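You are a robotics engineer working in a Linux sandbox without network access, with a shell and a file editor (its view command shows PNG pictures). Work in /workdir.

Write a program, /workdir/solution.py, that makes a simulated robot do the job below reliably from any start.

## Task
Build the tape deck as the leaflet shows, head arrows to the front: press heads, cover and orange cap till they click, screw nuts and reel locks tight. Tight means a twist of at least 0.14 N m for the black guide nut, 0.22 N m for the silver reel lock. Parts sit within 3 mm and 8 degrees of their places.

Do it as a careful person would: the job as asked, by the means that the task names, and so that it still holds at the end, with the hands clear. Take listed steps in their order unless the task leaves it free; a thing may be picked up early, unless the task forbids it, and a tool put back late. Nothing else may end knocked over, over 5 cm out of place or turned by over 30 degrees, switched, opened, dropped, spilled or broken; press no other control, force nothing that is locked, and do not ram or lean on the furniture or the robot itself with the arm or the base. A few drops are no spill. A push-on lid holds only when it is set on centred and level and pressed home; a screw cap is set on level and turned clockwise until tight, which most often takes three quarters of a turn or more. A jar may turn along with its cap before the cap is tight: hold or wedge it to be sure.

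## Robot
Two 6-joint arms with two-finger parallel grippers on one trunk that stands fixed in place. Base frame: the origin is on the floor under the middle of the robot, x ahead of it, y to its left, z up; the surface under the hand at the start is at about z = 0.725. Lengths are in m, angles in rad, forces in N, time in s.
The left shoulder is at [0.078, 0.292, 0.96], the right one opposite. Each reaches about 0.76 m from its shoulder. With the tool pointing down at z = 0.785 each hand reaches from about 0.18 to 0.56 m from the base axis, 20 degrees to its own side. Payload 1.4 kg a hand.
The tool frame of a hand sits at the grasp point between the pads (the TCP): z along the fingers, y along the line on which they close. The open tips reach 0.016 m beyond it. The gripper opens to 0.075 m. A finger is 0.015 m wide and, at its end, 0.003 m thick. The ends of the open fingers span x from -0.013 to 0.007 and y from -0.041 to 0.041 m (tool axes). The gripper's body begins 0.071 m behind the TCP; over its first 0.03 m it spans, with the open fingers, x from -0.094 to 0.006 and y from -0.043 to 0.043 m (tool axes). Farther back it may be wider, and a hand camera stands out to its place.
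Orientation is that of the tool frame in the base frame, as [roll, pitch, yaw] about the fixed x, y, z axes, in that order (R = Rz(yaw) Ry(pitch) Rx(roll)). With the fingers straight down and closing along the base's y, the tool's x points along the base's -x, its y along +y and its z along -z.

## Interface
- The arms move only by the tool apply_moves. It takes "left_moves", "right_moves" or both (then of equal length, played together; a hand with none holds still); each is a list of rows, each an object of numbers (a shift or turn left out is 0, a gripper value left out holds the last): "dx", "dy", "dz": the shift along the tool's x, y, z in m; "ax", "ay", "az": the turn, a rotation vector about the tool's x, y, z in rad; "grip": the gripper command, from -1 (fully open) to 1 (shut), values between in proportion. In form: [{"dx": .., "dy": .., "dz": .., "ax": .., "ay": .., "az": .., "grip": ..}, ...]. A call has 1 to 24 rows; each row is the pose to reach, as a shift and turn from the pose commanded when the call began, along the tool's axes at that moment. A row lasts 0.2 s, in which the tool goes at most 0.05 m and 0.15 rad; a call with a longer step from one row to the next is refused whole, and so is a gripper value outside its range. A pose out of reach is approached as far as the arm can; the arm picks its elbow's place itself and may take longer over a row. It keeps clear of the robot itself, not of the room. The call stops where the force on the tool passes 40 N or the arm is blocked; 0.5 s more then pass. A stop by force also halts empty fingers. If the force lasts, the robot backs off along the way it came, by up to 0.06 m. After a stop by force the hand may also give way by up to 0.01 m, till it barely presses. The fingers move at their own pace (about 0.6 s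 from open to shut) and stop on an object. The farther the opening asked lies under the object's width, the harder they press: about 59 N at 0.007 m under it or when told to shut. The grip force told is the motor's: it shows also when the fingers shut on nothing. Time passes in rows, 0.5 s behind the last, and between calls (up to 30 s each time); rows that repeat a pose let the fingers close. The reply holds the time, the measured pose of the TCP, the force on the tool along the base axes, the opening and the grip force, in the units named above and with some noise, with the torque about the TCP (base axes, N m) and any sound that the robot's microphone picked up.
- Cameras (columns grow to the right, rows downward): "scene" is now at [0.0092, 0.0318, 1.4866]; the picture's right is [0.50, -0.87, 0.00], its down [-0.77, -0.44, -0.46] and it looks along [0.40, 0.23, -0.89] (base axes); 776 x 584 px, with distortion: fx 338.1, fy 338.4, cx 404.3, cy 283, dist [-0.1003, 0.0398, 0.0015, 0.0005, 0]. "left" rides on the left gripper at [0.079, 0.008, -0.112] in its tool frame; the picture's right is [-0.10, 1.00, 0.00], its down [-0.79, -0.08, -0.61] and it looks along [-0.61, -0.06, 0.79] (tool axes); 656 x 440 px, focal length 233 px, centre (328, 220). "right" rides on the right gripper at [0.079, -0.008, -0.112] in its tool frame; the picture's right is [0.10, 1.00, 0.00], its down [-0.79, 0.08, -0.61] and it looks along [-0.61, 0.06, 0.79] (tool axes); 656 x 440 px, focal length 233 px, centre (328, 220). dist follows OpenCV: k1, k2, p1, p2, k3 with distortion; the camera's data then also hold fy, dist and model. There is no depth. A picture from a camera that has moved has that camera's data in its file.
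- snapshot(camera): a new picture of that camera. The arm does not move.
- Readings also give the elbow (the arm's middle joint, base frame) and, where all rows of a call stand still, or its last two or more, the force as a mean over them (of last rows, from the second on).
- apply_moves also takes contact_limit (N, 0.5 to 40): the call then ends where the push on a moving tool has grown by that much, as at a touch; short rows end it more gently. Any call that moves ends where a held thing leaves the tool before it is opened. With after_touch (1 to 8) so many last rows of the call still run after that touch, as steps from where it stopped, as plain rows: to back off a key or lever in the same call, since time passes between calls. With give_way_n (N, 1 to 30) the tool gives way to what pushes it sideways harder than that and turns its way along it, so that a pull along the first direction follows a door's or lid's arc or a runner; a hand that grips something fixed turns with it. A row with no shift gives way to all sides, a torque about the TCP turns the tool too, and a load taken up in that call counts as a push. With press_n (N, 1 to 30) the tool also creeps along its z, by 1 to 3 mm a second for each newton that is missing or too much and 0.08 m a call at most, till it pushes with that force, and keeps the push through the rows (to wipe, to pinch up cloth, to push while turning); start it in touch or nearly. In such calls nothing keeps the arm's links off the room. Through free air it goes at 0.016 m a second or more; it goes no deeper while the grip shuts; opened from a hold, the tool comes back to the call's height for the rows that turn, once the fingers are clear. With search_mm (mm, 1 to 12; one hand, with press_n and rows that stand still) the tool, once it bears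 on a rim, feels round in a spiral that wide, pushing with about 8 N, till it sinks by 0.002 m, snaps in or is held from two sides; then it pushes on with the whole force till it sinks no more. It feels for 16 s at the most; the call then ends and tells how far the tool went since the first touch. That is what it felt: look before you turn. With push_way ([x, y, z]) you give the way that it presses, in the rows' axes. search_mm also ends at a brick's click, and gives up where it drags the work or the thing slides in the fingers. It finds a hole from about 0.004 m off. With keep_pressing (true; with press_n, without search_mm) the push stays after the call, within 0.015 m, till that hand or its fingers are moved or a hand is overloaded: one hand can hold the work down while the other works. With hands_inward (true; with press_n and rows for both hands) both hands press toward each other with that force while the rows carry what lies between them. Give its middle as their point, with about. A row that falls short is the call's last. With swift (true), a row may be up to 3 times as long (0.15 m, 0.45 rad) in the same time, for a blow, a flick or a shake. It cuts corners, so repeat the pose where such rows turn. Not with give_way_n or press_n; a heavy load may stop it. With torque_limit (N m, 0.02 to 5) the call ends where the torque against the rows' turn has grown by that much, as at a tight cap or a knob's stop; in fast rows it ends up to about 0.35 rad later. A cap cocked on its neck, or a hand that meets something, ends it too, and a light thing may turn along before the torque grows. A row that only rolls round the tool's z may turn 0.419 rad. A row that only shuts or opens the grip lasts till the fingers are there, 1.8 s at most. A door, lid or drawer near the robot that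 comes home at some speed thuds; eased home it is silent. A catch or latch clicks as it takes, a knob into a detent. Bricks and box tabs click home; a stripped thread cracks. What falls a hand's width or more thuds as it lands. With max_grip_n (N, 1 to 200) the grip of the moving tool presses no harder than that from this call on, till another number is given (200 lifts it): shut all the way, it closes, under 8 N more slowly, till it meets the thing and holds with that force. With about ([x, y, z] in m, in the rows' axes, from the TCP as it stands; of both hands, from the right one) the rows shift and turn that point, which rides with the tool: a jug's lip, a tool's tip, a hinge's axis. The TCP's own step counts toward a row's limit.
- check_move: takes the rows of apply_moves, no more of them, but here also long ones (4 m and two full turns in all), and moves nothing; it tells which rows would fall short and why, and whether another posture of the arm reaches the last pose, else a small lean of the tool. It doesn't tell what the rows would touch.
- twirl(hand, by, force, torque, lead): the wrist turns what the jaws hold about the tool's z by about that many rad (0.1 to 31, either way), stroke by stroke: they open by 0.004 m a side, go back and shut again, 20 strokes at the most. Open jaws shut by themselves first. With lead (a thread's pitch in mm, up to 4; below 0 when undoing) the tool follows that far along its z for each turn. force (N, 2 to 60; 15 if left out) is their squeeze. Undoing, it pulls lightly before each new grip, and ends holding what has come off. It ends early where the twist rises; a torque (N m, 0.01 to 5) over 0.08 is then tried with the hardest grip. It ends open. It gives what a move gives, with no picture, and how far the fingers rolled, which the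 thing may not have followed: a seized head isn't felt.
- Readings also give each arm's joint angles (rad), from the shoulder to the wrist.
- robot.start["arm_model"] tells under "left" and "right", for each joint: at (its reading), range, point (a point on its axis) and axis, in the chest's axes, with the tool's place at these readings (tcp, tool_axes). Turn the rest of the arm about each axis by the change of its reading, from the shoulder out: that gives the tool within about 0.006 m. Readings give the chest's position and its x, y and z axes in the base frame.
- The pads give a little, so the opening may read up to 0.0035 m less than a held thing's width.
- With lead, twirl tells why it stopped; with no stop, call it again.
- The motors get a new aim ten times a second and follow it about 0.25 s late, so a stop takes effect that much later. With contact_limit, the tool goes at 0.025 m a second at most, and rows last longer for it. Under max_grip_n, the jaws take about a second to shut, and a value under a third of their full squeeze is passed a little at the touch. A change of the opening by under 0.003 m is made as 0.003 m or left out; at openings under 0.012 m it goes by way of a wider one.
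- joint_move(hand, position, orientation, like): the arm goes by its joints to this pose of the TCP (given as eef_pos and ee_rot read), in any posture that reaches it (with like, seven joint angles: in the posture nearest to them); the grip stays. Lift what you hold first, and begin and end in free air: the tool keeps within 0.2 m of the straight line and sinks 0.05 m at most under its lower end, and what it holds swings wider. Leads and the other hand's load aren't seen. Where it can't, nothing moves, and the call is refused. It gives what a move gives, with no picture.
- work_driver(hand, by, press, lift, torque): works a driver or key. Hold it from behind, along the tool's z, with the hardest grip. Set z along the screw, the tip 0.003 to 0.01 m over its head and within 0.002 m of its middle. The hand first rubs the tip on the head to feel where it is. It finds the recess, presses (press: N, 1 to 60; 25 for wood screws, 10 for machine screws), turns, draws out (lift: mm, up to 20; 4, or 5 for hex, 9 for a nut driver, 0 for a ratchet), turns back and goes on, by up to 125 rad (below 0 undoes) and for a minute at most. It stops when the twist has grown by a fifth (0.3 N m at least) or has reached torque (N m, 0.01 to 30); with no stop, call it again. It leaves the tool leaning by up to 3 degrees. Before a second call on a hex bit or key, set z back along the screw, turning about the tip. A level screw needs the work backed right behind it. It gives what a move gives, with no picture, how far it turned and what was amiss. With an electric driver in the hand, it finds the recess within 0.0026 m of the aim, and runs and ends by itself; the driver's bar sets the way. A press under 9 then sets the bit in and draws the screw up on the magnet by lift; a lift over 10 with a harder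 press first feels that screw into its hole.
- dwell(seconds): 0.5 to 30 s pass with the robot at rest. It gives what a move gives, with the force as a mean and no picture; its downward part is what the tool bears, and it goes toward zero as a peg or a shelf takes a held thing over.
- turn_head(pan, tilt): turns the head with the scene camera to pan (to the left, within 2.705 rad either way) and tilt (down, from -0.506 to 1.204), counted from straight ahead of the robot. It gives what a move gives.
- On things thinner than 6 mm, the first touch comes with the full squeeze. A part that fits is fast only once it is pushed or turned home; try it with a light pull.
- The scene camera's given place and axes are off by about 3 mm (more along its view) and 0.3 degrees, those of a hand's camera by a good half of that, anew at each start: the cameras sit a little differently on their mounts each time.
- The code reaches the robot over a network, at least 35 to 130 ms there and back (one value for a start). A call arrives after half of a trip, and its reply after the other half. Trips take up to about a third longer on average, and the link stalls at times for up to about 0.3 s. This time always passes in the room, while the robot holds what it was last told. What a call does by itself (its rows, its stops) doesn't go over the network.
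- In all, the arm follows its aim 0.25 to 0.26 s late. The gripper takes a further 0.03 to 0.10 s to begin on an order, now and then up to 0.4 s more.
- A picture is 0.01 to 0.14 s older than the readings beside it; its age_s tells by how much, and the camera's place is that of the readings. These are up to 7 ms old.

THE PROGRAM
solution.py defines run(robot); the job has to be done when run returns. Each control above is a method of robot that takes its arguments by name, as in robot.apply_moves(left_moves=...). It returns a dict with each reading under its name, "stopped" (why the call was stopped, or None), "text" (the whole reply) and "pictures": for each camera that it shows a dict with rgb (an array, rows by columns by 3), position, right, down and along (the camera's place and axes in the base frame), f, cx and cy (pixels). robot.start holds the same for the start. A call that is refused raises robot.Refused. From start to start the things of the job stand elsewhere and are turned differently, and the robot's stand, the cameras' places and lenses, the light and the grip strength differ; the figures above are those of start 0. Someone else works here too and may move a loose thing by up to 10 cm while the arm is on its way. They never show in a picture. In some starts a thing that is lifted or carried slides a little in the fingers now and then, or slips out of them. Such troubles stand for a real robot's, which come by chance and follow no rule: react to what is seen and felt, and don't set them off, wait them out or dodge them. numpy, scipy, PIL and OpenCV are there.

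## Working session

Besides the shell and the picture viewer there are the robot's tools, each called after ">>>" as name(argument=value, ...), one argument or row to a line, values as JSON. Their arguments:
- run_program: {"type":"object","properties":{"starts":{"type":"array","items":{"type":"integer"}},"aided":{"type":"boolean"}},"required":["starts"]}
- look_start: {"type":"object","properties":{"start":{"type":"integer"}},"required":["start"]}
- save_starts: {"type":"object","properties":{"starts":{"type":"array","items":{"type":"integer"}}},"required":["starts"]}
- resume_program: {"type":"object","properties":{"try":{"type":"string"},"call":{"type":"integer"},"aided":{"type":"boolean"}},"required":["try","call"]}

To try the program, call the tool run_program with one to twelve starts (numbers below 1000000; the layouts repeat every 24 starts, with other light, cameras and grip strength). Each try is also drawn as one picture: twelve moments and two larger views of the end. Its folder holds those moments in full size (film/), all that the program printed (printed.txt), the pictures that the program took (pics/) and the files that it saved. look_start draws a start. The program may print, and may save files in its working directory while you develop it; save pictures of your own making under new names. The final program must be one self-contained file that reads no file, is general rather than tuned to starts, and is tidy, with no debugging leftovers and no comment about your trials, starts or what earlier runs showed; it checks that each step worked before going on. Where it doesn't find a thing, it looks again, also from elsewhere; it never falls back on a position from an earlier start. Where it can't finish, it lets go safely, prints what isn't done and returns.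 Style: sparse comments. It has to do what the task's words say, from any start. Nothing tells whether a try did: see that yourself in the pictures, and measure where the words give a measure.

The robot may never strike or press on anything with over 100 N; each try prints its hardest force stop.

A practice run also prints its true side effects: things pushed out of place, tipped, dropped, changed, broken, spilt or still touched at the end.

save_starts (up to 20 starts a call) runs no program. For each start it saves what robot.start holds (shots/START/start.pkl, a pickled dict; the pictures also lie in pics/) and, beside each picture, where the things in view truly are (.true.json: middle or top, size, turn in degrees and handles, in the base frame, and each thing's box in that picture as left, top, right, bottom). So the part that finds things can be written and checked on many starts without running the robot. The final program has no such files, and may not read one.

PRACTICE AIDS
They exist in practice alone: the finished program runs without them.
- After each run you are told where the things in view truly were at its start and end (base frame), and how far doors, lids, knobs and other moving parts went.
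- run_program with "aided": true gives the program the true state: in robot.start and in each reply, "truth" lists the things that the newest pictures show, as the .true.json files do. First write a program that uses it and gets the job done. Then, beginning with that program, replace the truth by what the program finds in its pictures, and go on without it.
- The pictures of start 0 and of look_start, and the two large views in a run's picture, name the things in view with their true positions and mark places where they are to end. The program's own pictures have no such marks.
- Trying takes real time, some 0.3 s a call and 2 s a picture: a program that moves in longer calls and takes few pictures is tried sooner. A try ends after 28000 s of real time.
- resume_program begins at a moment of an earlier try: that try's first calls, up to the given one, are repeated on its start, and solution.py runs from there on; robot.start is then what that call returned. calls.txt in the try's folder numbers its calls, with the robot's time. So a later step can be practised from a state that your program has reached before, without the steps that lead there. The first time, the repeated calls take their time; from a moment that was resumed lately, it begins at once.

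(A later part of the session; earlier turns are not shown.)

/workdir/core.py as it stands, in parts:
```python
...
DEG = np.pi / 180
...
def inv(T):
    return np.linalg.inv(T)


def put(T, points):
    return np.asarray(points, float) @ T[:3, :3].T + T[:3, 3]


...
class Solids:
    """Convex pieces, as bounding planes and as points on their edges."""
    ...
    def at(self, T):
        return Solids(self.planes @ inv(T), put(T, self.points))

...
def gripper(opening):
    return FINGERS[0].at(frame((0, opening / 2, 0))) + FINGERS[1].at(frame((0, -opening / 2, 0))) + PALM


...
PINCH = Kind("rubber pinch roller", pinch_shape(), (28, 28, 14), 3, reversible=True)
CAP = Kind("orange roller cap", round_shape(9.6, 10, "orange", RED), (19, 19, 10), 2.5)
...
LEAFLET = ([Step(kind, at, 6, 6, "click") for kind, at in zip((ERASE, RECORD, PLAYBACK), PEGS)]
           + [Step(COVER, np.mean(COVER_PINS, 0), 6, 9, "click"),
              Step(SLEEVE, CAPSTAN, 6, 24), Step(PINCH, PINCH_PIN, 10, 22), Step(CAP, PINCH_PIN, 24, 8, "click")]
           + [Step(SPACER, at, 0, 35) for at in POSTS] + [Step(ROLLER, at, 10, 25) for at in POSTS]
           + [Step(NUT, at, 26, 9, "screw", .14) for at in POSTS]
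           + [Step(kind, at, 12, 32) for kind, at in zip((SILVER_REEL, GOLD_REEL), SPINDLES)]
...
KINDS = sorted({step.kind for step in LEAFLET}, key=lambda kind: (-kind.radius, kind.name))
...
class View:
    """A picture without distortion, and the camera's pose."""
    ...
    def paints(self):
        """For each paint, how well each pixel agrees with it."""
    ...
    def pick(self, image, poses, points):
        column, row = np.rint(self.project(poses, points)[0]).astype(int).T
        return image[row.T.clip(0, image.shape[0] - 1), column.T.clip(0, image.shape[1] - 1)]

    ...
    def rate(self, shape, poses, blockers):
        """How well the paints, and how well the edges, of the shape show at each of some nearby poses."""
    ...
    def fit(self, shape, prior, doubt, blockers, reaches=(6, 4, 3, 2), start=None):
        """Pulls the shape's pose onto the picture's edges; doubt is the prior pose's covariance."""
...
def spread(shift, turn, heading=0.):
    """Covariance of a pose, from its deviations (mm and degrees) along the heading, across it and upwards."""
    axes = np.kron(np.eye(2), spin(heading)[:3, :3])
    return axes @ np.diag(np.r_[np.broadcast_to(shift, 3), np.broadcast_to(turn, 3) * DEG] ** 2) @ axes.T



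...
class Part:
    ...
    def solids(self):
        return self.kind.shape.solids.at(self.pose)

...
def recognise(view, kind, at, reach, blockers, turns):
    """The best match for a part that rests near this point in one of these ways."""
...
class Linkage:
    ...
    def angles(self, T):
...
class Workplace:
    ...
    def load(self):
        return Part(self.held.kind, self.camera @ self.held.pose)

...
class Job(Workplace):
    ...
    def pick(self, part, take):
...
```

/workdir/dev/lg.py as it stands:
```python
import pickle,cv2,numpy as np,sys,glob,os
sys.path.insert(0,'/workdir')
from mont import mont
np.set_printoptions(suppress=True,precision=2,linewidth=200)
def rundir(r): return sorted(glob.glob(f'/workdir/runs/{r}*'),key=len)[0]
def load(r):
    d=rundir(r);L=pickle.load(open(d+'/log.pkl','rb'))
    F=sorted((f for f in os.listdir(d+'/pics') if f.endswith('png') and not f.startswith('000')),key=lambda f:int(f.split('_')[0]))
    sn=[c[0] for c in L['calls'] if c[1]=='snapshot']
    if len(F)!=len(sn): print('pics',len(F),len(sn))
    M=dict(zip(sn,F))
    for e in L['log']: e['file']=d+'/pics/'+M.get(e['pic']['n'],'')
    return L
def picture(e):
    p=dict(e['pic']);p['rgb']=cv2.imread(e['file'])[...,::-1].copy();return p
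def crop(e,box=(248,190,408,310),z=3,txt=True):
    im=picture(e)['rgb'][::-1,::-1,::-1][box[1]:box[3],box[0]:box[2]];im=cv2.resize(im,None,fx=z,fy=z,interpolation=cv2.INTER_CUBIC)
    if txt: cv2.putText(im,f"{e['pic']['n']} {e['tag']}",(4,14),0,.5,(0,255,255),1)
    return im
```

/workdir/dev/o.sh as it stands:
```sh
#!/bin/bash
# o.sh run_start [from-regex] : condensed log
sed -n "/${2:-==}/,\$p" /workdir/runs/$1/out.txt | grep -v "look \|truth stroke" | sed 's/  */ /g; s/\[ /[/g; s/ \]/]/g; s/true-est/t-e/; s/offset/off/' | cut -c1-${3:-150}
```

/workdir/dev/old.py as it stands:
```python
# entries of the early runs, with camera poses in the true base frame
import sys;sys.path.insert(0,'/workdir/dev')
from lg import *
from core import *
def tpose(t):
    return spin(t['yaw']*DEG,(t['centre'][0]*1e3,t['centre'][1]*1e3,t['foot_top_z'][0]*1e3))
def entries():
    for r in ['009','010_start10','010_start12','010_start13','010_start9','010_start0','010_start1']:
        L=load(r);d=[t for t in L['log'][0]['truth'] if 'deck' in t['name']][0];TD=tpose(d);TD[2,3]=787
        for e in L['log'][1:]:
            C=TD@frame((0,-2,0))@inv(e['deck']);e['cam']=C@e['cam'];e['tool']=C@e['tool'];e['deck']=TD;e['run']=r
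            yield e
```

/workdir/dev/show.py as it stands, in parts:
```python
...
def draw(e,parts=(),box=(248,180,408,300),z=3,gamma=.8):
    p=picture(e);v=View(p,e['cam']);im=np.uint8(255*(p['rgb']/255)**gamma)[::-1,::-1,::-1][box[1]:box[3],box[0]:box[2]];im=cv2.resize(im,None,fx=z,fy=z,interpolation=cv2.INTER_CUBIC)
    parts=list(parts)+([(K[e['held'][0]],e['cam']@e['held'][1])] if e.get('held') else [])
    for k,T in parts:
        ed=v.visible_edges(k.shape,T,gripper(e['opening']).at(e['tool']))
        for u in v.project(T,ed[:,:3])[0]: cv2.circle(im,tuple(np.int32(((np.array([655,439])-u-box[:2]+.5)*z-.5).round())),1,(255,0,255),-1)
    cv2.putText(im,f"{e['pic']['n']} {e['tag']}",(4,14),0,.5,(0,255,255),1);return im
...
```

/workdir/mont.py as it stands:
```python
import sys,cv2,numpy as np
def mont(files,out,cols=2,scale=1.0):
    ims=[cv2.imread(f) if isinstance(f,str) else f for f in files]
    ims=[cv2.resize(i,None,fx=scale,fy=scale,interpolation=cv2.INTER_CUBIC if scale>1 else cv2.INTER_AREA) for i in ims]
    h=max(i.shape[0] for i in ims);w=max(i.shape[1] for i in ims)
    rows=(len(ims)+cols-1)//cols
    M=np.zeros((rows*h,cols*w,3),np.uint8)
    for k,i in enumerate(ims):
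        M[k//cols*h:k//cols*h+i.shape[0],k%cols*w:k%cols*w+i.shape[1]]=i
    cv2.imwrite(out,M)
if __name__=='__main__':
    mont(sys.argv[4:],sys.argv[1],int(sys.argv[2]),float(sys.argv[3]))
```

View /workdir/v/a.png

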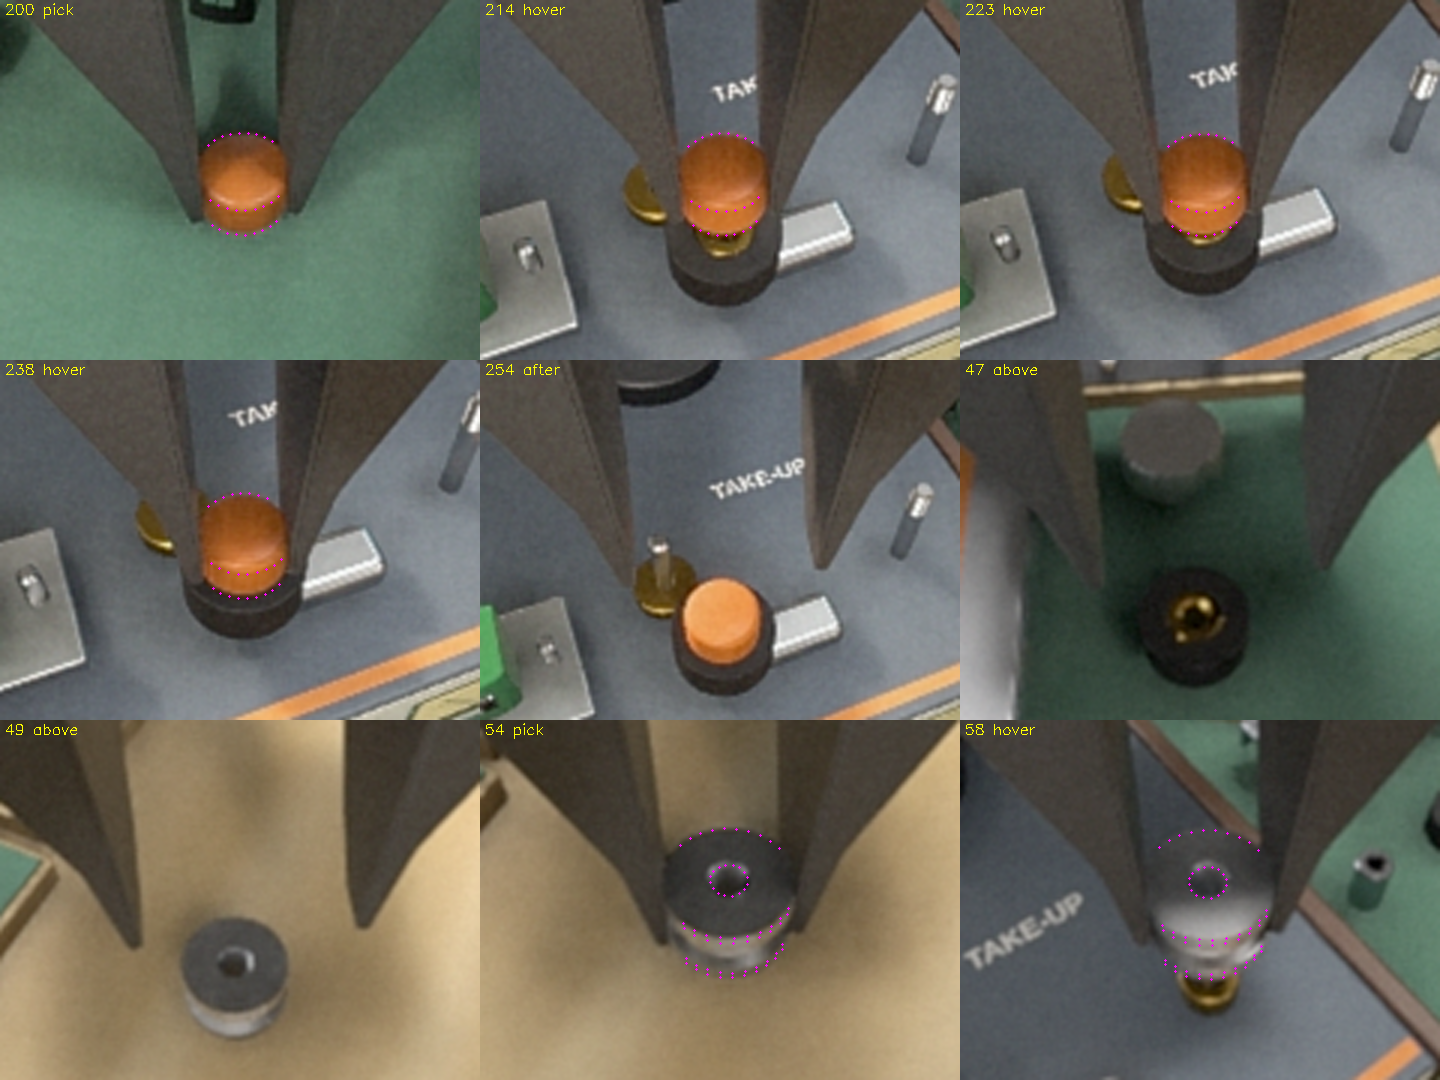

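```bash
cd /workdir && cat dev/plans.py && dev/o.sh 013_start3 "== 4" 160 | grep -v " lead\| load" | head -24; python dev/show.py 013_start3 wide 28 31 44 full 28 ; ls runs/013_start3 runs/013_start3/film | head -30
```

```text
# plans for every step of a layout, from the truth
import sys;sys.path.insert(0,'/workdir/dev')
from old import *
import json,time,types
def world(n):
    st=pickle.load(open(f'/workdir/shots/{n}/start.pkl','rb'));T=[]
    for c in('scene','left','right'):
        for t in json.load(open(f'/workdir/shots/{n}/pics/000_{c}.true.json'))['things']:
            if not any(t['centre']==u['centre'] for u in T): T.append(t)
    J=Job(types.SimpleNamespace(start=st));J.arm=J.arms[0];D=tpose([t for t in T if 'deck' in t['name']][0]);D[2,3]=787;J.arm.calibration.deck=D
    y=320 if D[1,3]>300 else 270;x=570 if n==23 else 520;J.board=frame((x,y,737));J.view=View(st['pictures']['left']);K={k.name:k for k in KINDS}
    for t in T:
        if t['name'] in K:
            k=K[t['name']];R=spin(t['yaw']*DEG)@frame(turn=(TIP[0]*t['tilt']*DEG,TIP[1]*t['tilt']*DEG,0));J.sightings.append(Part(k,frame(np.array(t['centre'])*1e3)@R@frame(-k.middle)))
    for k,p in((COVER,(x-9,y-268,737)),(CAP,(x-68,y+240,737))):
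        if not any(s.kind is k for s in J.sightings): J.sightings.append(Part(k,spin(-np.pi/2,p)))
    J.arm.q=J.arm.linkage.angles(frame((440,300,880))@tool_turn(0,0))
    return J
TIP=(1,0)
if __name__=='__main__':
  for n in map(int,sys.argv[1:]):
    J=world(n);t0=time.time();print('layout',n,len(list(J.planner().lookouts(J.board[:3,3]))),round(time.time()-t0,1))
    for step in LEAFLET:
        parts=[p for p in J.loose() if p.kind is step.kind];t0=time.time()
        if parts:
            part=min(parts,key=lambda p:norm(p.centre-J.seat(step)[:3,3]));pl=J.planner(part);take,place=pl.direct(step) if part.upright else (None,None);d=take is not None
            if not d: take,place=pl.by_table()
            c=J.arm.calibration;pit=lambda T:round(np.arcsin(T[:3,2]@spin(heading_of(T))[:3,0])/DEG)
            s=f"{d} p{pit(take.pose)}/{pit(place.pose)} {take.cost:.0f} {take.opening:.0f} {(c.reading(take.pose)/DEG).round()} | {place.cost:.0f} {place.opening:.0f} {(c.reading(place.pose)/DEG).round()}" if take else 'NONE'
            if take and pl.part_unseen(take.pose)>15: V=pl.vantage(take.pose);s+=f' VANT h{heading_of(V)/DEG:.0f} p{pit(V)} {pl.part_unseen(lift(V,-ABOVE))} risk {pl.risk(take.pose,take.opening):.0f}'
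            J.sightings.remove(part)
        else: s='-'
        if step.fixing=='screw':
            pl=J.planner();s+=' runs '+str([len(pl.free_headings(J.seat(step)[:3,3],4,p,step.kind.size[0]+22)) for p in PITCHES[PITCHES>=0]])
        print('  ',step.kind.name[-12:],s,round(time.time()-t0,1));J.done.append(J.todo.pop(0))
25 == 4 capstan sleeve clock 72.2 cpu 19.48
27 inspect 0.67 moved [4.8 -1.5 1.4] t-e [-3.9 2.1 -1.7] yaw 96 tilt 0/0 []
29 inspect 0.78 moved [-1.7 -0.7 0.] t-e [-2.2 2.8 -1.7] yaw 96 tilt 0/0 []
29 plan False [657. 92. 749.] pitch 35.0 take 135.61 30.01 [-19. 79. -58. -54. 0. 7.] place 32.09 30.0 [35. 25. 58. -113. 12. 25.]
39 SETBACK the fingers have missed it
40 == 4 capstan sleeve clock 112.4 cpu 26.94
42 inspect 0.69 moved [0.4 0.3 0.] t-e [-2.5 2.5 -1.7] yaw 96 tilt 0/0 []
44 inspect 0.84 moved [-3.8 2.2 -0.5] t-e [1.3 0.3 -1.2] yaw 96 tilt 0/0 []
44 plan True [654. 95. 749.] pitch 34.96 take 115.48 30.0 [-19. 77. -56. -54. -0. 7.] place 32.16 30.0 [-10. 20. 34. -87. -5. 0.]
55 picked 11.5 tool-take [1.4 0.47 2.23]
62 PECK [0. 0. 0.] depth 0.46 off [2.01 -0.49 23.54] F [-2.4 1.8 8.5]
63 truth peck [2.1 -1. 22.] 93 6
74 PECK [0. 0. 0.] depth 0.92 off [3.16 -0.94 23.08] F [-3.1 2.6 8.1]
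75 truth peck [2.1 -1. 21.] 92 9
88 PECK [1.2 -0.3 0.] depth 0.92 off [3.26 -0.61 23.08] F [-4.8 0.6 8.1]
89 truth peck [3.1 -1. 21.] 92 13
100 PECK [-1.2 0.3 0.] depth 4.18 off [3.9 -0.96 19.82] F [-2.1 0.8 4.9]
101 truth peck [2.1 -1. 17.] 92 12
114 PECK [0.3 1.2 0.] depth -0.12 off [4.49 -0.71 24.12] F [-3.6 0.8 9.5]
115 truth peck [2.1 -1. 16.] 92 12
120 PECK [-0.3 -1.2 0.] depth -0.68 off [5.7 -1.65 24.68] F [-4. 1.6 9.9]
121 truth peck [2.1 -1. 17.] 92 15
130 PECK [0. 0. 0.] depth 0.27 off [3.37 -1. 23.73] F [-3.7 1.2 6.5]
131 truth peck [2.1 -1. 17.] 92 14
runs/013_start3:
calls.txt
film
film.png
log.pkl
out.txt
pics
printed.txt
solution.py

runs/013_start3/film:
00_0s.png
01_26s.png
02_48s.png
03_86s.png
04_104s.png
05_134s.png
06_163s.png
07_204s.png
08_240s.png
09_303s.png
10_356s.png
11_419s.png
```

View /workdir/v/a.png

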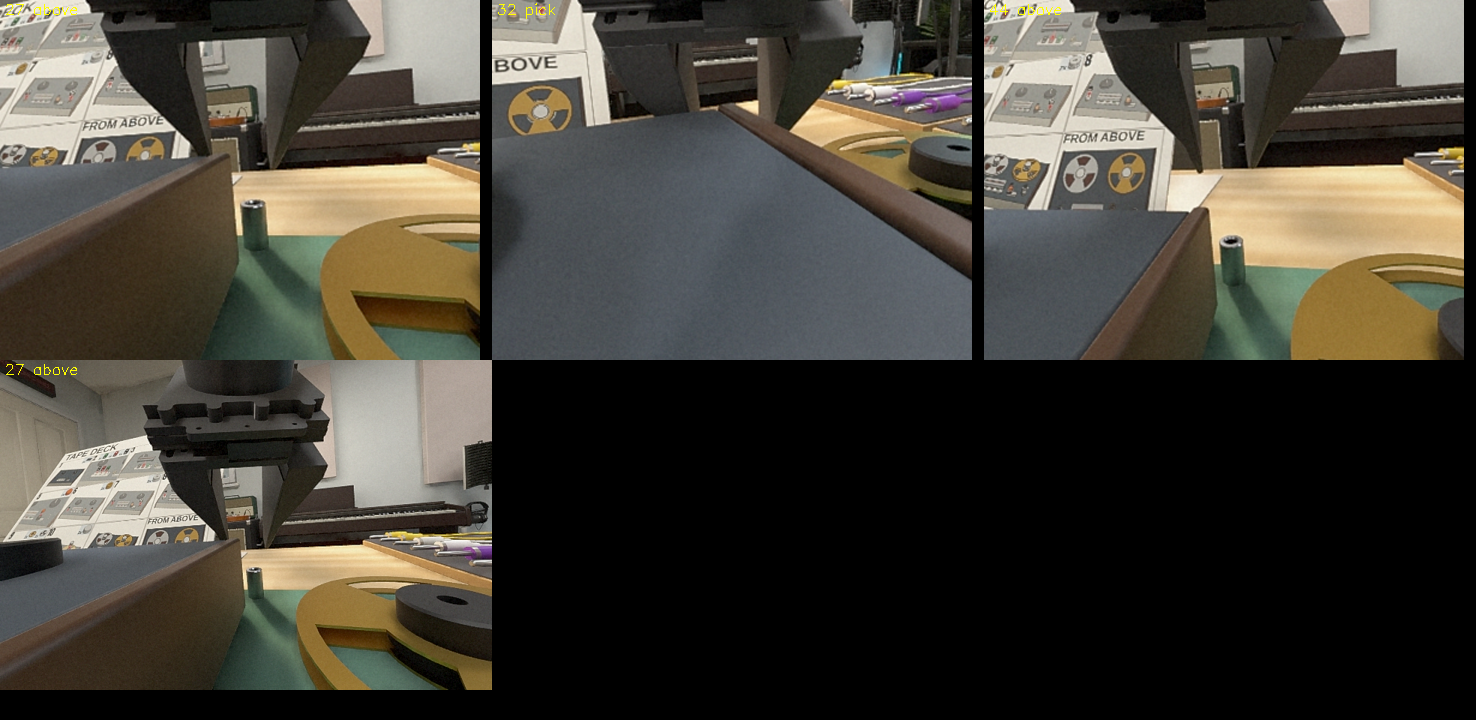

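```bash
cd /workdir && cat > /tmp/a.py <<'E'
import sys;sys.path.insert(0,'/workdir/dev')
from lg import *
from core import *
K={k.name:k for k in KINDS}
for r in ('013_start0','013_start2'):
  L=load(r)
  for e in L['log']:
    if e['tag']=='pick' and not e['held']:
        lk=Linkage('left');print(r[-1],e['pic']['n'],e['step'],e['tool'][:3,3].round(1),'lag',((lk.angles(e['aim'])-e['q'])/DEG).round(2),e['aligned'],e['hits'])
L=load('013_start3')
for n in (195,200,214,254):
    e=min(L['log'],key=lambda e:abs(e['pic']['n']-n));v=View(picture(e),e['cam'],e['gain']);bl=gripper(e['opening']).at(e['tool'])
    T=e['cam']@e['held'][1] if e['held'] else (e['deck']@LEAFLET[6].seat if n>200 else recognise(v,CAP,np.array([453,511,737.]),8,bl,CAP.standing).pose)
    T=v.fit(CAP.shape,T,spread(.5,.3),bl,(3,2)).pose
    print(n,v.rate(CAP.shape,T[None],bl),{k:v.pick(v.paints[k],T[None],f[f[:,5]>.5,:3]).mean().round(2) for k,f in CAP.shape.faces.items()}, v.pick(v.rgb*v.gain,T[None],CAP.shape.faces['plain'][:2,:3]).round())
E
python /tmp/a.py
```

```text
0 30 8 [318.6  -4.1 747.5] lag [-0.18  0.59 -0.36  0.13 -0.22 -0.1 ] False 0
0 52 10 [302.8 -75.2 745.6] lag [-0.15  0.9  -0.48  0.06 -0.17 -0.33] False 0
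0 74 12 [392.1 -58.7 758.9] lag [-0.09  0.6  -0.27 -0.02 -0.27 -0.31] False 0
0 77 12 [392.7 -59.3 758.1] lag [-0.16  1.27 -1.44  0.85 -0.18 -0.16] False 0
0 80 12 [392.9 -57.9 757.7] lag [-0.13  0.82 -0.56  0.17 -0.3  -0.2 ] False 0
0 87 12 [393.2 -59.2 757.9] lag [-0.19  0.78 -0.36  0.14 -0.34 -0.26] False 0
0 90 12 [390.  -56.9 756.6] lag [-0.22  0.91 -0.63  0.24 -0.11 -0.3 ] False 0
2 30 7 [413.5 702.5 750. ] lag [-0.09 -0.24  1.69 -1.06 -0.09 -0.21] False 0
2 57 9 [ 346.  -117.4  749.1] lag [-0.03  1.17 -0.89  0.23 -0.19 -0.18] False 0
2 60 9 [ 347.5 -117.4  747.4] lag [ 0.04  0.26  0.06 -0.14 -0.47 -0.37] False 0
2 83 1 [511.  587.9 766.8] lag [-0.07  0.16  1.06 -0.63 -0.24 -0.29] True 104
2 86 1 [509.6 586.5 767.7] lag [-0.04  0.31  0.97 -0.99 -0.35 -0.18] True 107
2 89 1 [508.9 586.3 765. ] lag [-0.18  0.07  1.29 -0.92 -0.16 -0.11] True 103
195 (array([0.91]), array([0.82])) {'orange': np.float32(1.0), 'plain': np.float32(0.8)} [[[229. 117.  38.]
  [232. 119.  36.]]]
200 (array([0.43]), array([0.59])) {'orange': np.float32(0.84), 'plain': np.float32(0.18)} [[[104.  52.  23.]
  [112.  54.  19.]]]
214 (array([0.59]), array([0.47])) {'orange': np.float32(1.0), 'plain': np.float32(0.32)} [[[116.  48.   9.]
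  [130.  59.  15.]]]
254 (array([0.91]), array([0.37])) {'orange': np.float32(0.98), 'plain': np.float32(0.8)} [[[245. 135.  53.]
  [248. 146.  66.]]]
```

```bash
cd /workdir && cat > /tmp/a.py <<'E'
import sys;sys.path.insert(0,'/workdir/dev')
from lg import *
from core import *
from show import draw
L=load('013_start3');ims=[]
e=min(L['log'],key=lambda e:abs(e['pic']['n']-254));v=View(picture(e),e['cam'],e['gain']);bl=gripper(e['opening']).at(e['tool'])
for i in (5,6):
  st=LEAFLET[i];T0=e['deck']@st.seat
  T=v.fit(st.kind.shape,T0,spread((2,2,.01),.01),bl+(CAP.shape.solids.at(e['deck']@LEAFLET[6].seat) if i==5 else Solids()),(4,3,2)).pose
  print(i,put(inv(T0),T[:3,3]),v.rate(st.kind.shape,T[None],bl),v.rate(st.kind.shape,T0[None],bl))
  ims.append(draw(e,[(st.kind,T0)],box=(300,235,360,295),z=7))
e=min(L['log'],key=lambda e:abs(e['pic']['n']-192));print(e['tag'],e['step'])
ims.append(draw(e,[(PINCH,e['deck']@LEAFLET[5].seat)],box=(300,235,360,295),z=7))
mont(ims,'/workdir/v/a.png',3)
E
python /tmp/a.py; grep "SITS" runs/013_start*/out.txt runs/012_start*/out.txt| sed 's/  */ /g' | cut -c6-150
```

```text
5 [0.64 0.43 0.01] (array([0.02]), array([0.57])) (array([0.02]), array([0.58]))
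6 [0.15 0.15 0.  ] (array([0.91]), array([0.36])) (array([0.88]), array([0.36]))
after 5
013_start0/out.txt:45 SITS brass spacer 0.47 [-0.09 -0.24 1.29] truth (array([-0., 0., 0.]), -10, 0)
013_start0/out.txt:69 SITS guide roller 0.49 [ 0. -0.07 0.46] truth (array([0., 0., 0.]), -65, 0)
013_start0/out.txt:272 SITS black guide nut 0.65 [-0.04 0.06 -0.15] truth (array([0. , 0. , 0.5]), 89, 0)
013_start1/out.txt:42 SITS empty gold reel 0.59 [-0.18 0.01 1.82] truth (array([0., 0., 0.]), 15, 0)
013_start2/out.txt:51 SITS brass spacer 0.54 [-0.08 0.14 -0.31] truth (array([-0., 0., 0.]), 168, 0)
013_start2/out.txt:78 SITS guide roller 0.74 [ 0.07 -0.26 0.81] truth (array([-0., -1., 0.]), -18, 0)
013_start2/out.txt:118 SITS red record head 1.0 [0.01 0.03 0.47] truth (array([-0. , 0. , -0.5]), 0, 0)
013_start3/out.txt:174 SITS green playback head 0.87 [-0.08 0.08 1.08] truth (array([ 0. , -0. , 0.5]), -1, 1)
013_start3/out.txt:193 SITS rubber pinch roller 0.68 [ 0.09 -0.48 0.36] truth (array([ 0., -1., -0.]), 120, 0)
013_start3/out.txt:254 SITS orange roller cap 0.18 [-0.09 -0.02 0.66] truth None
```

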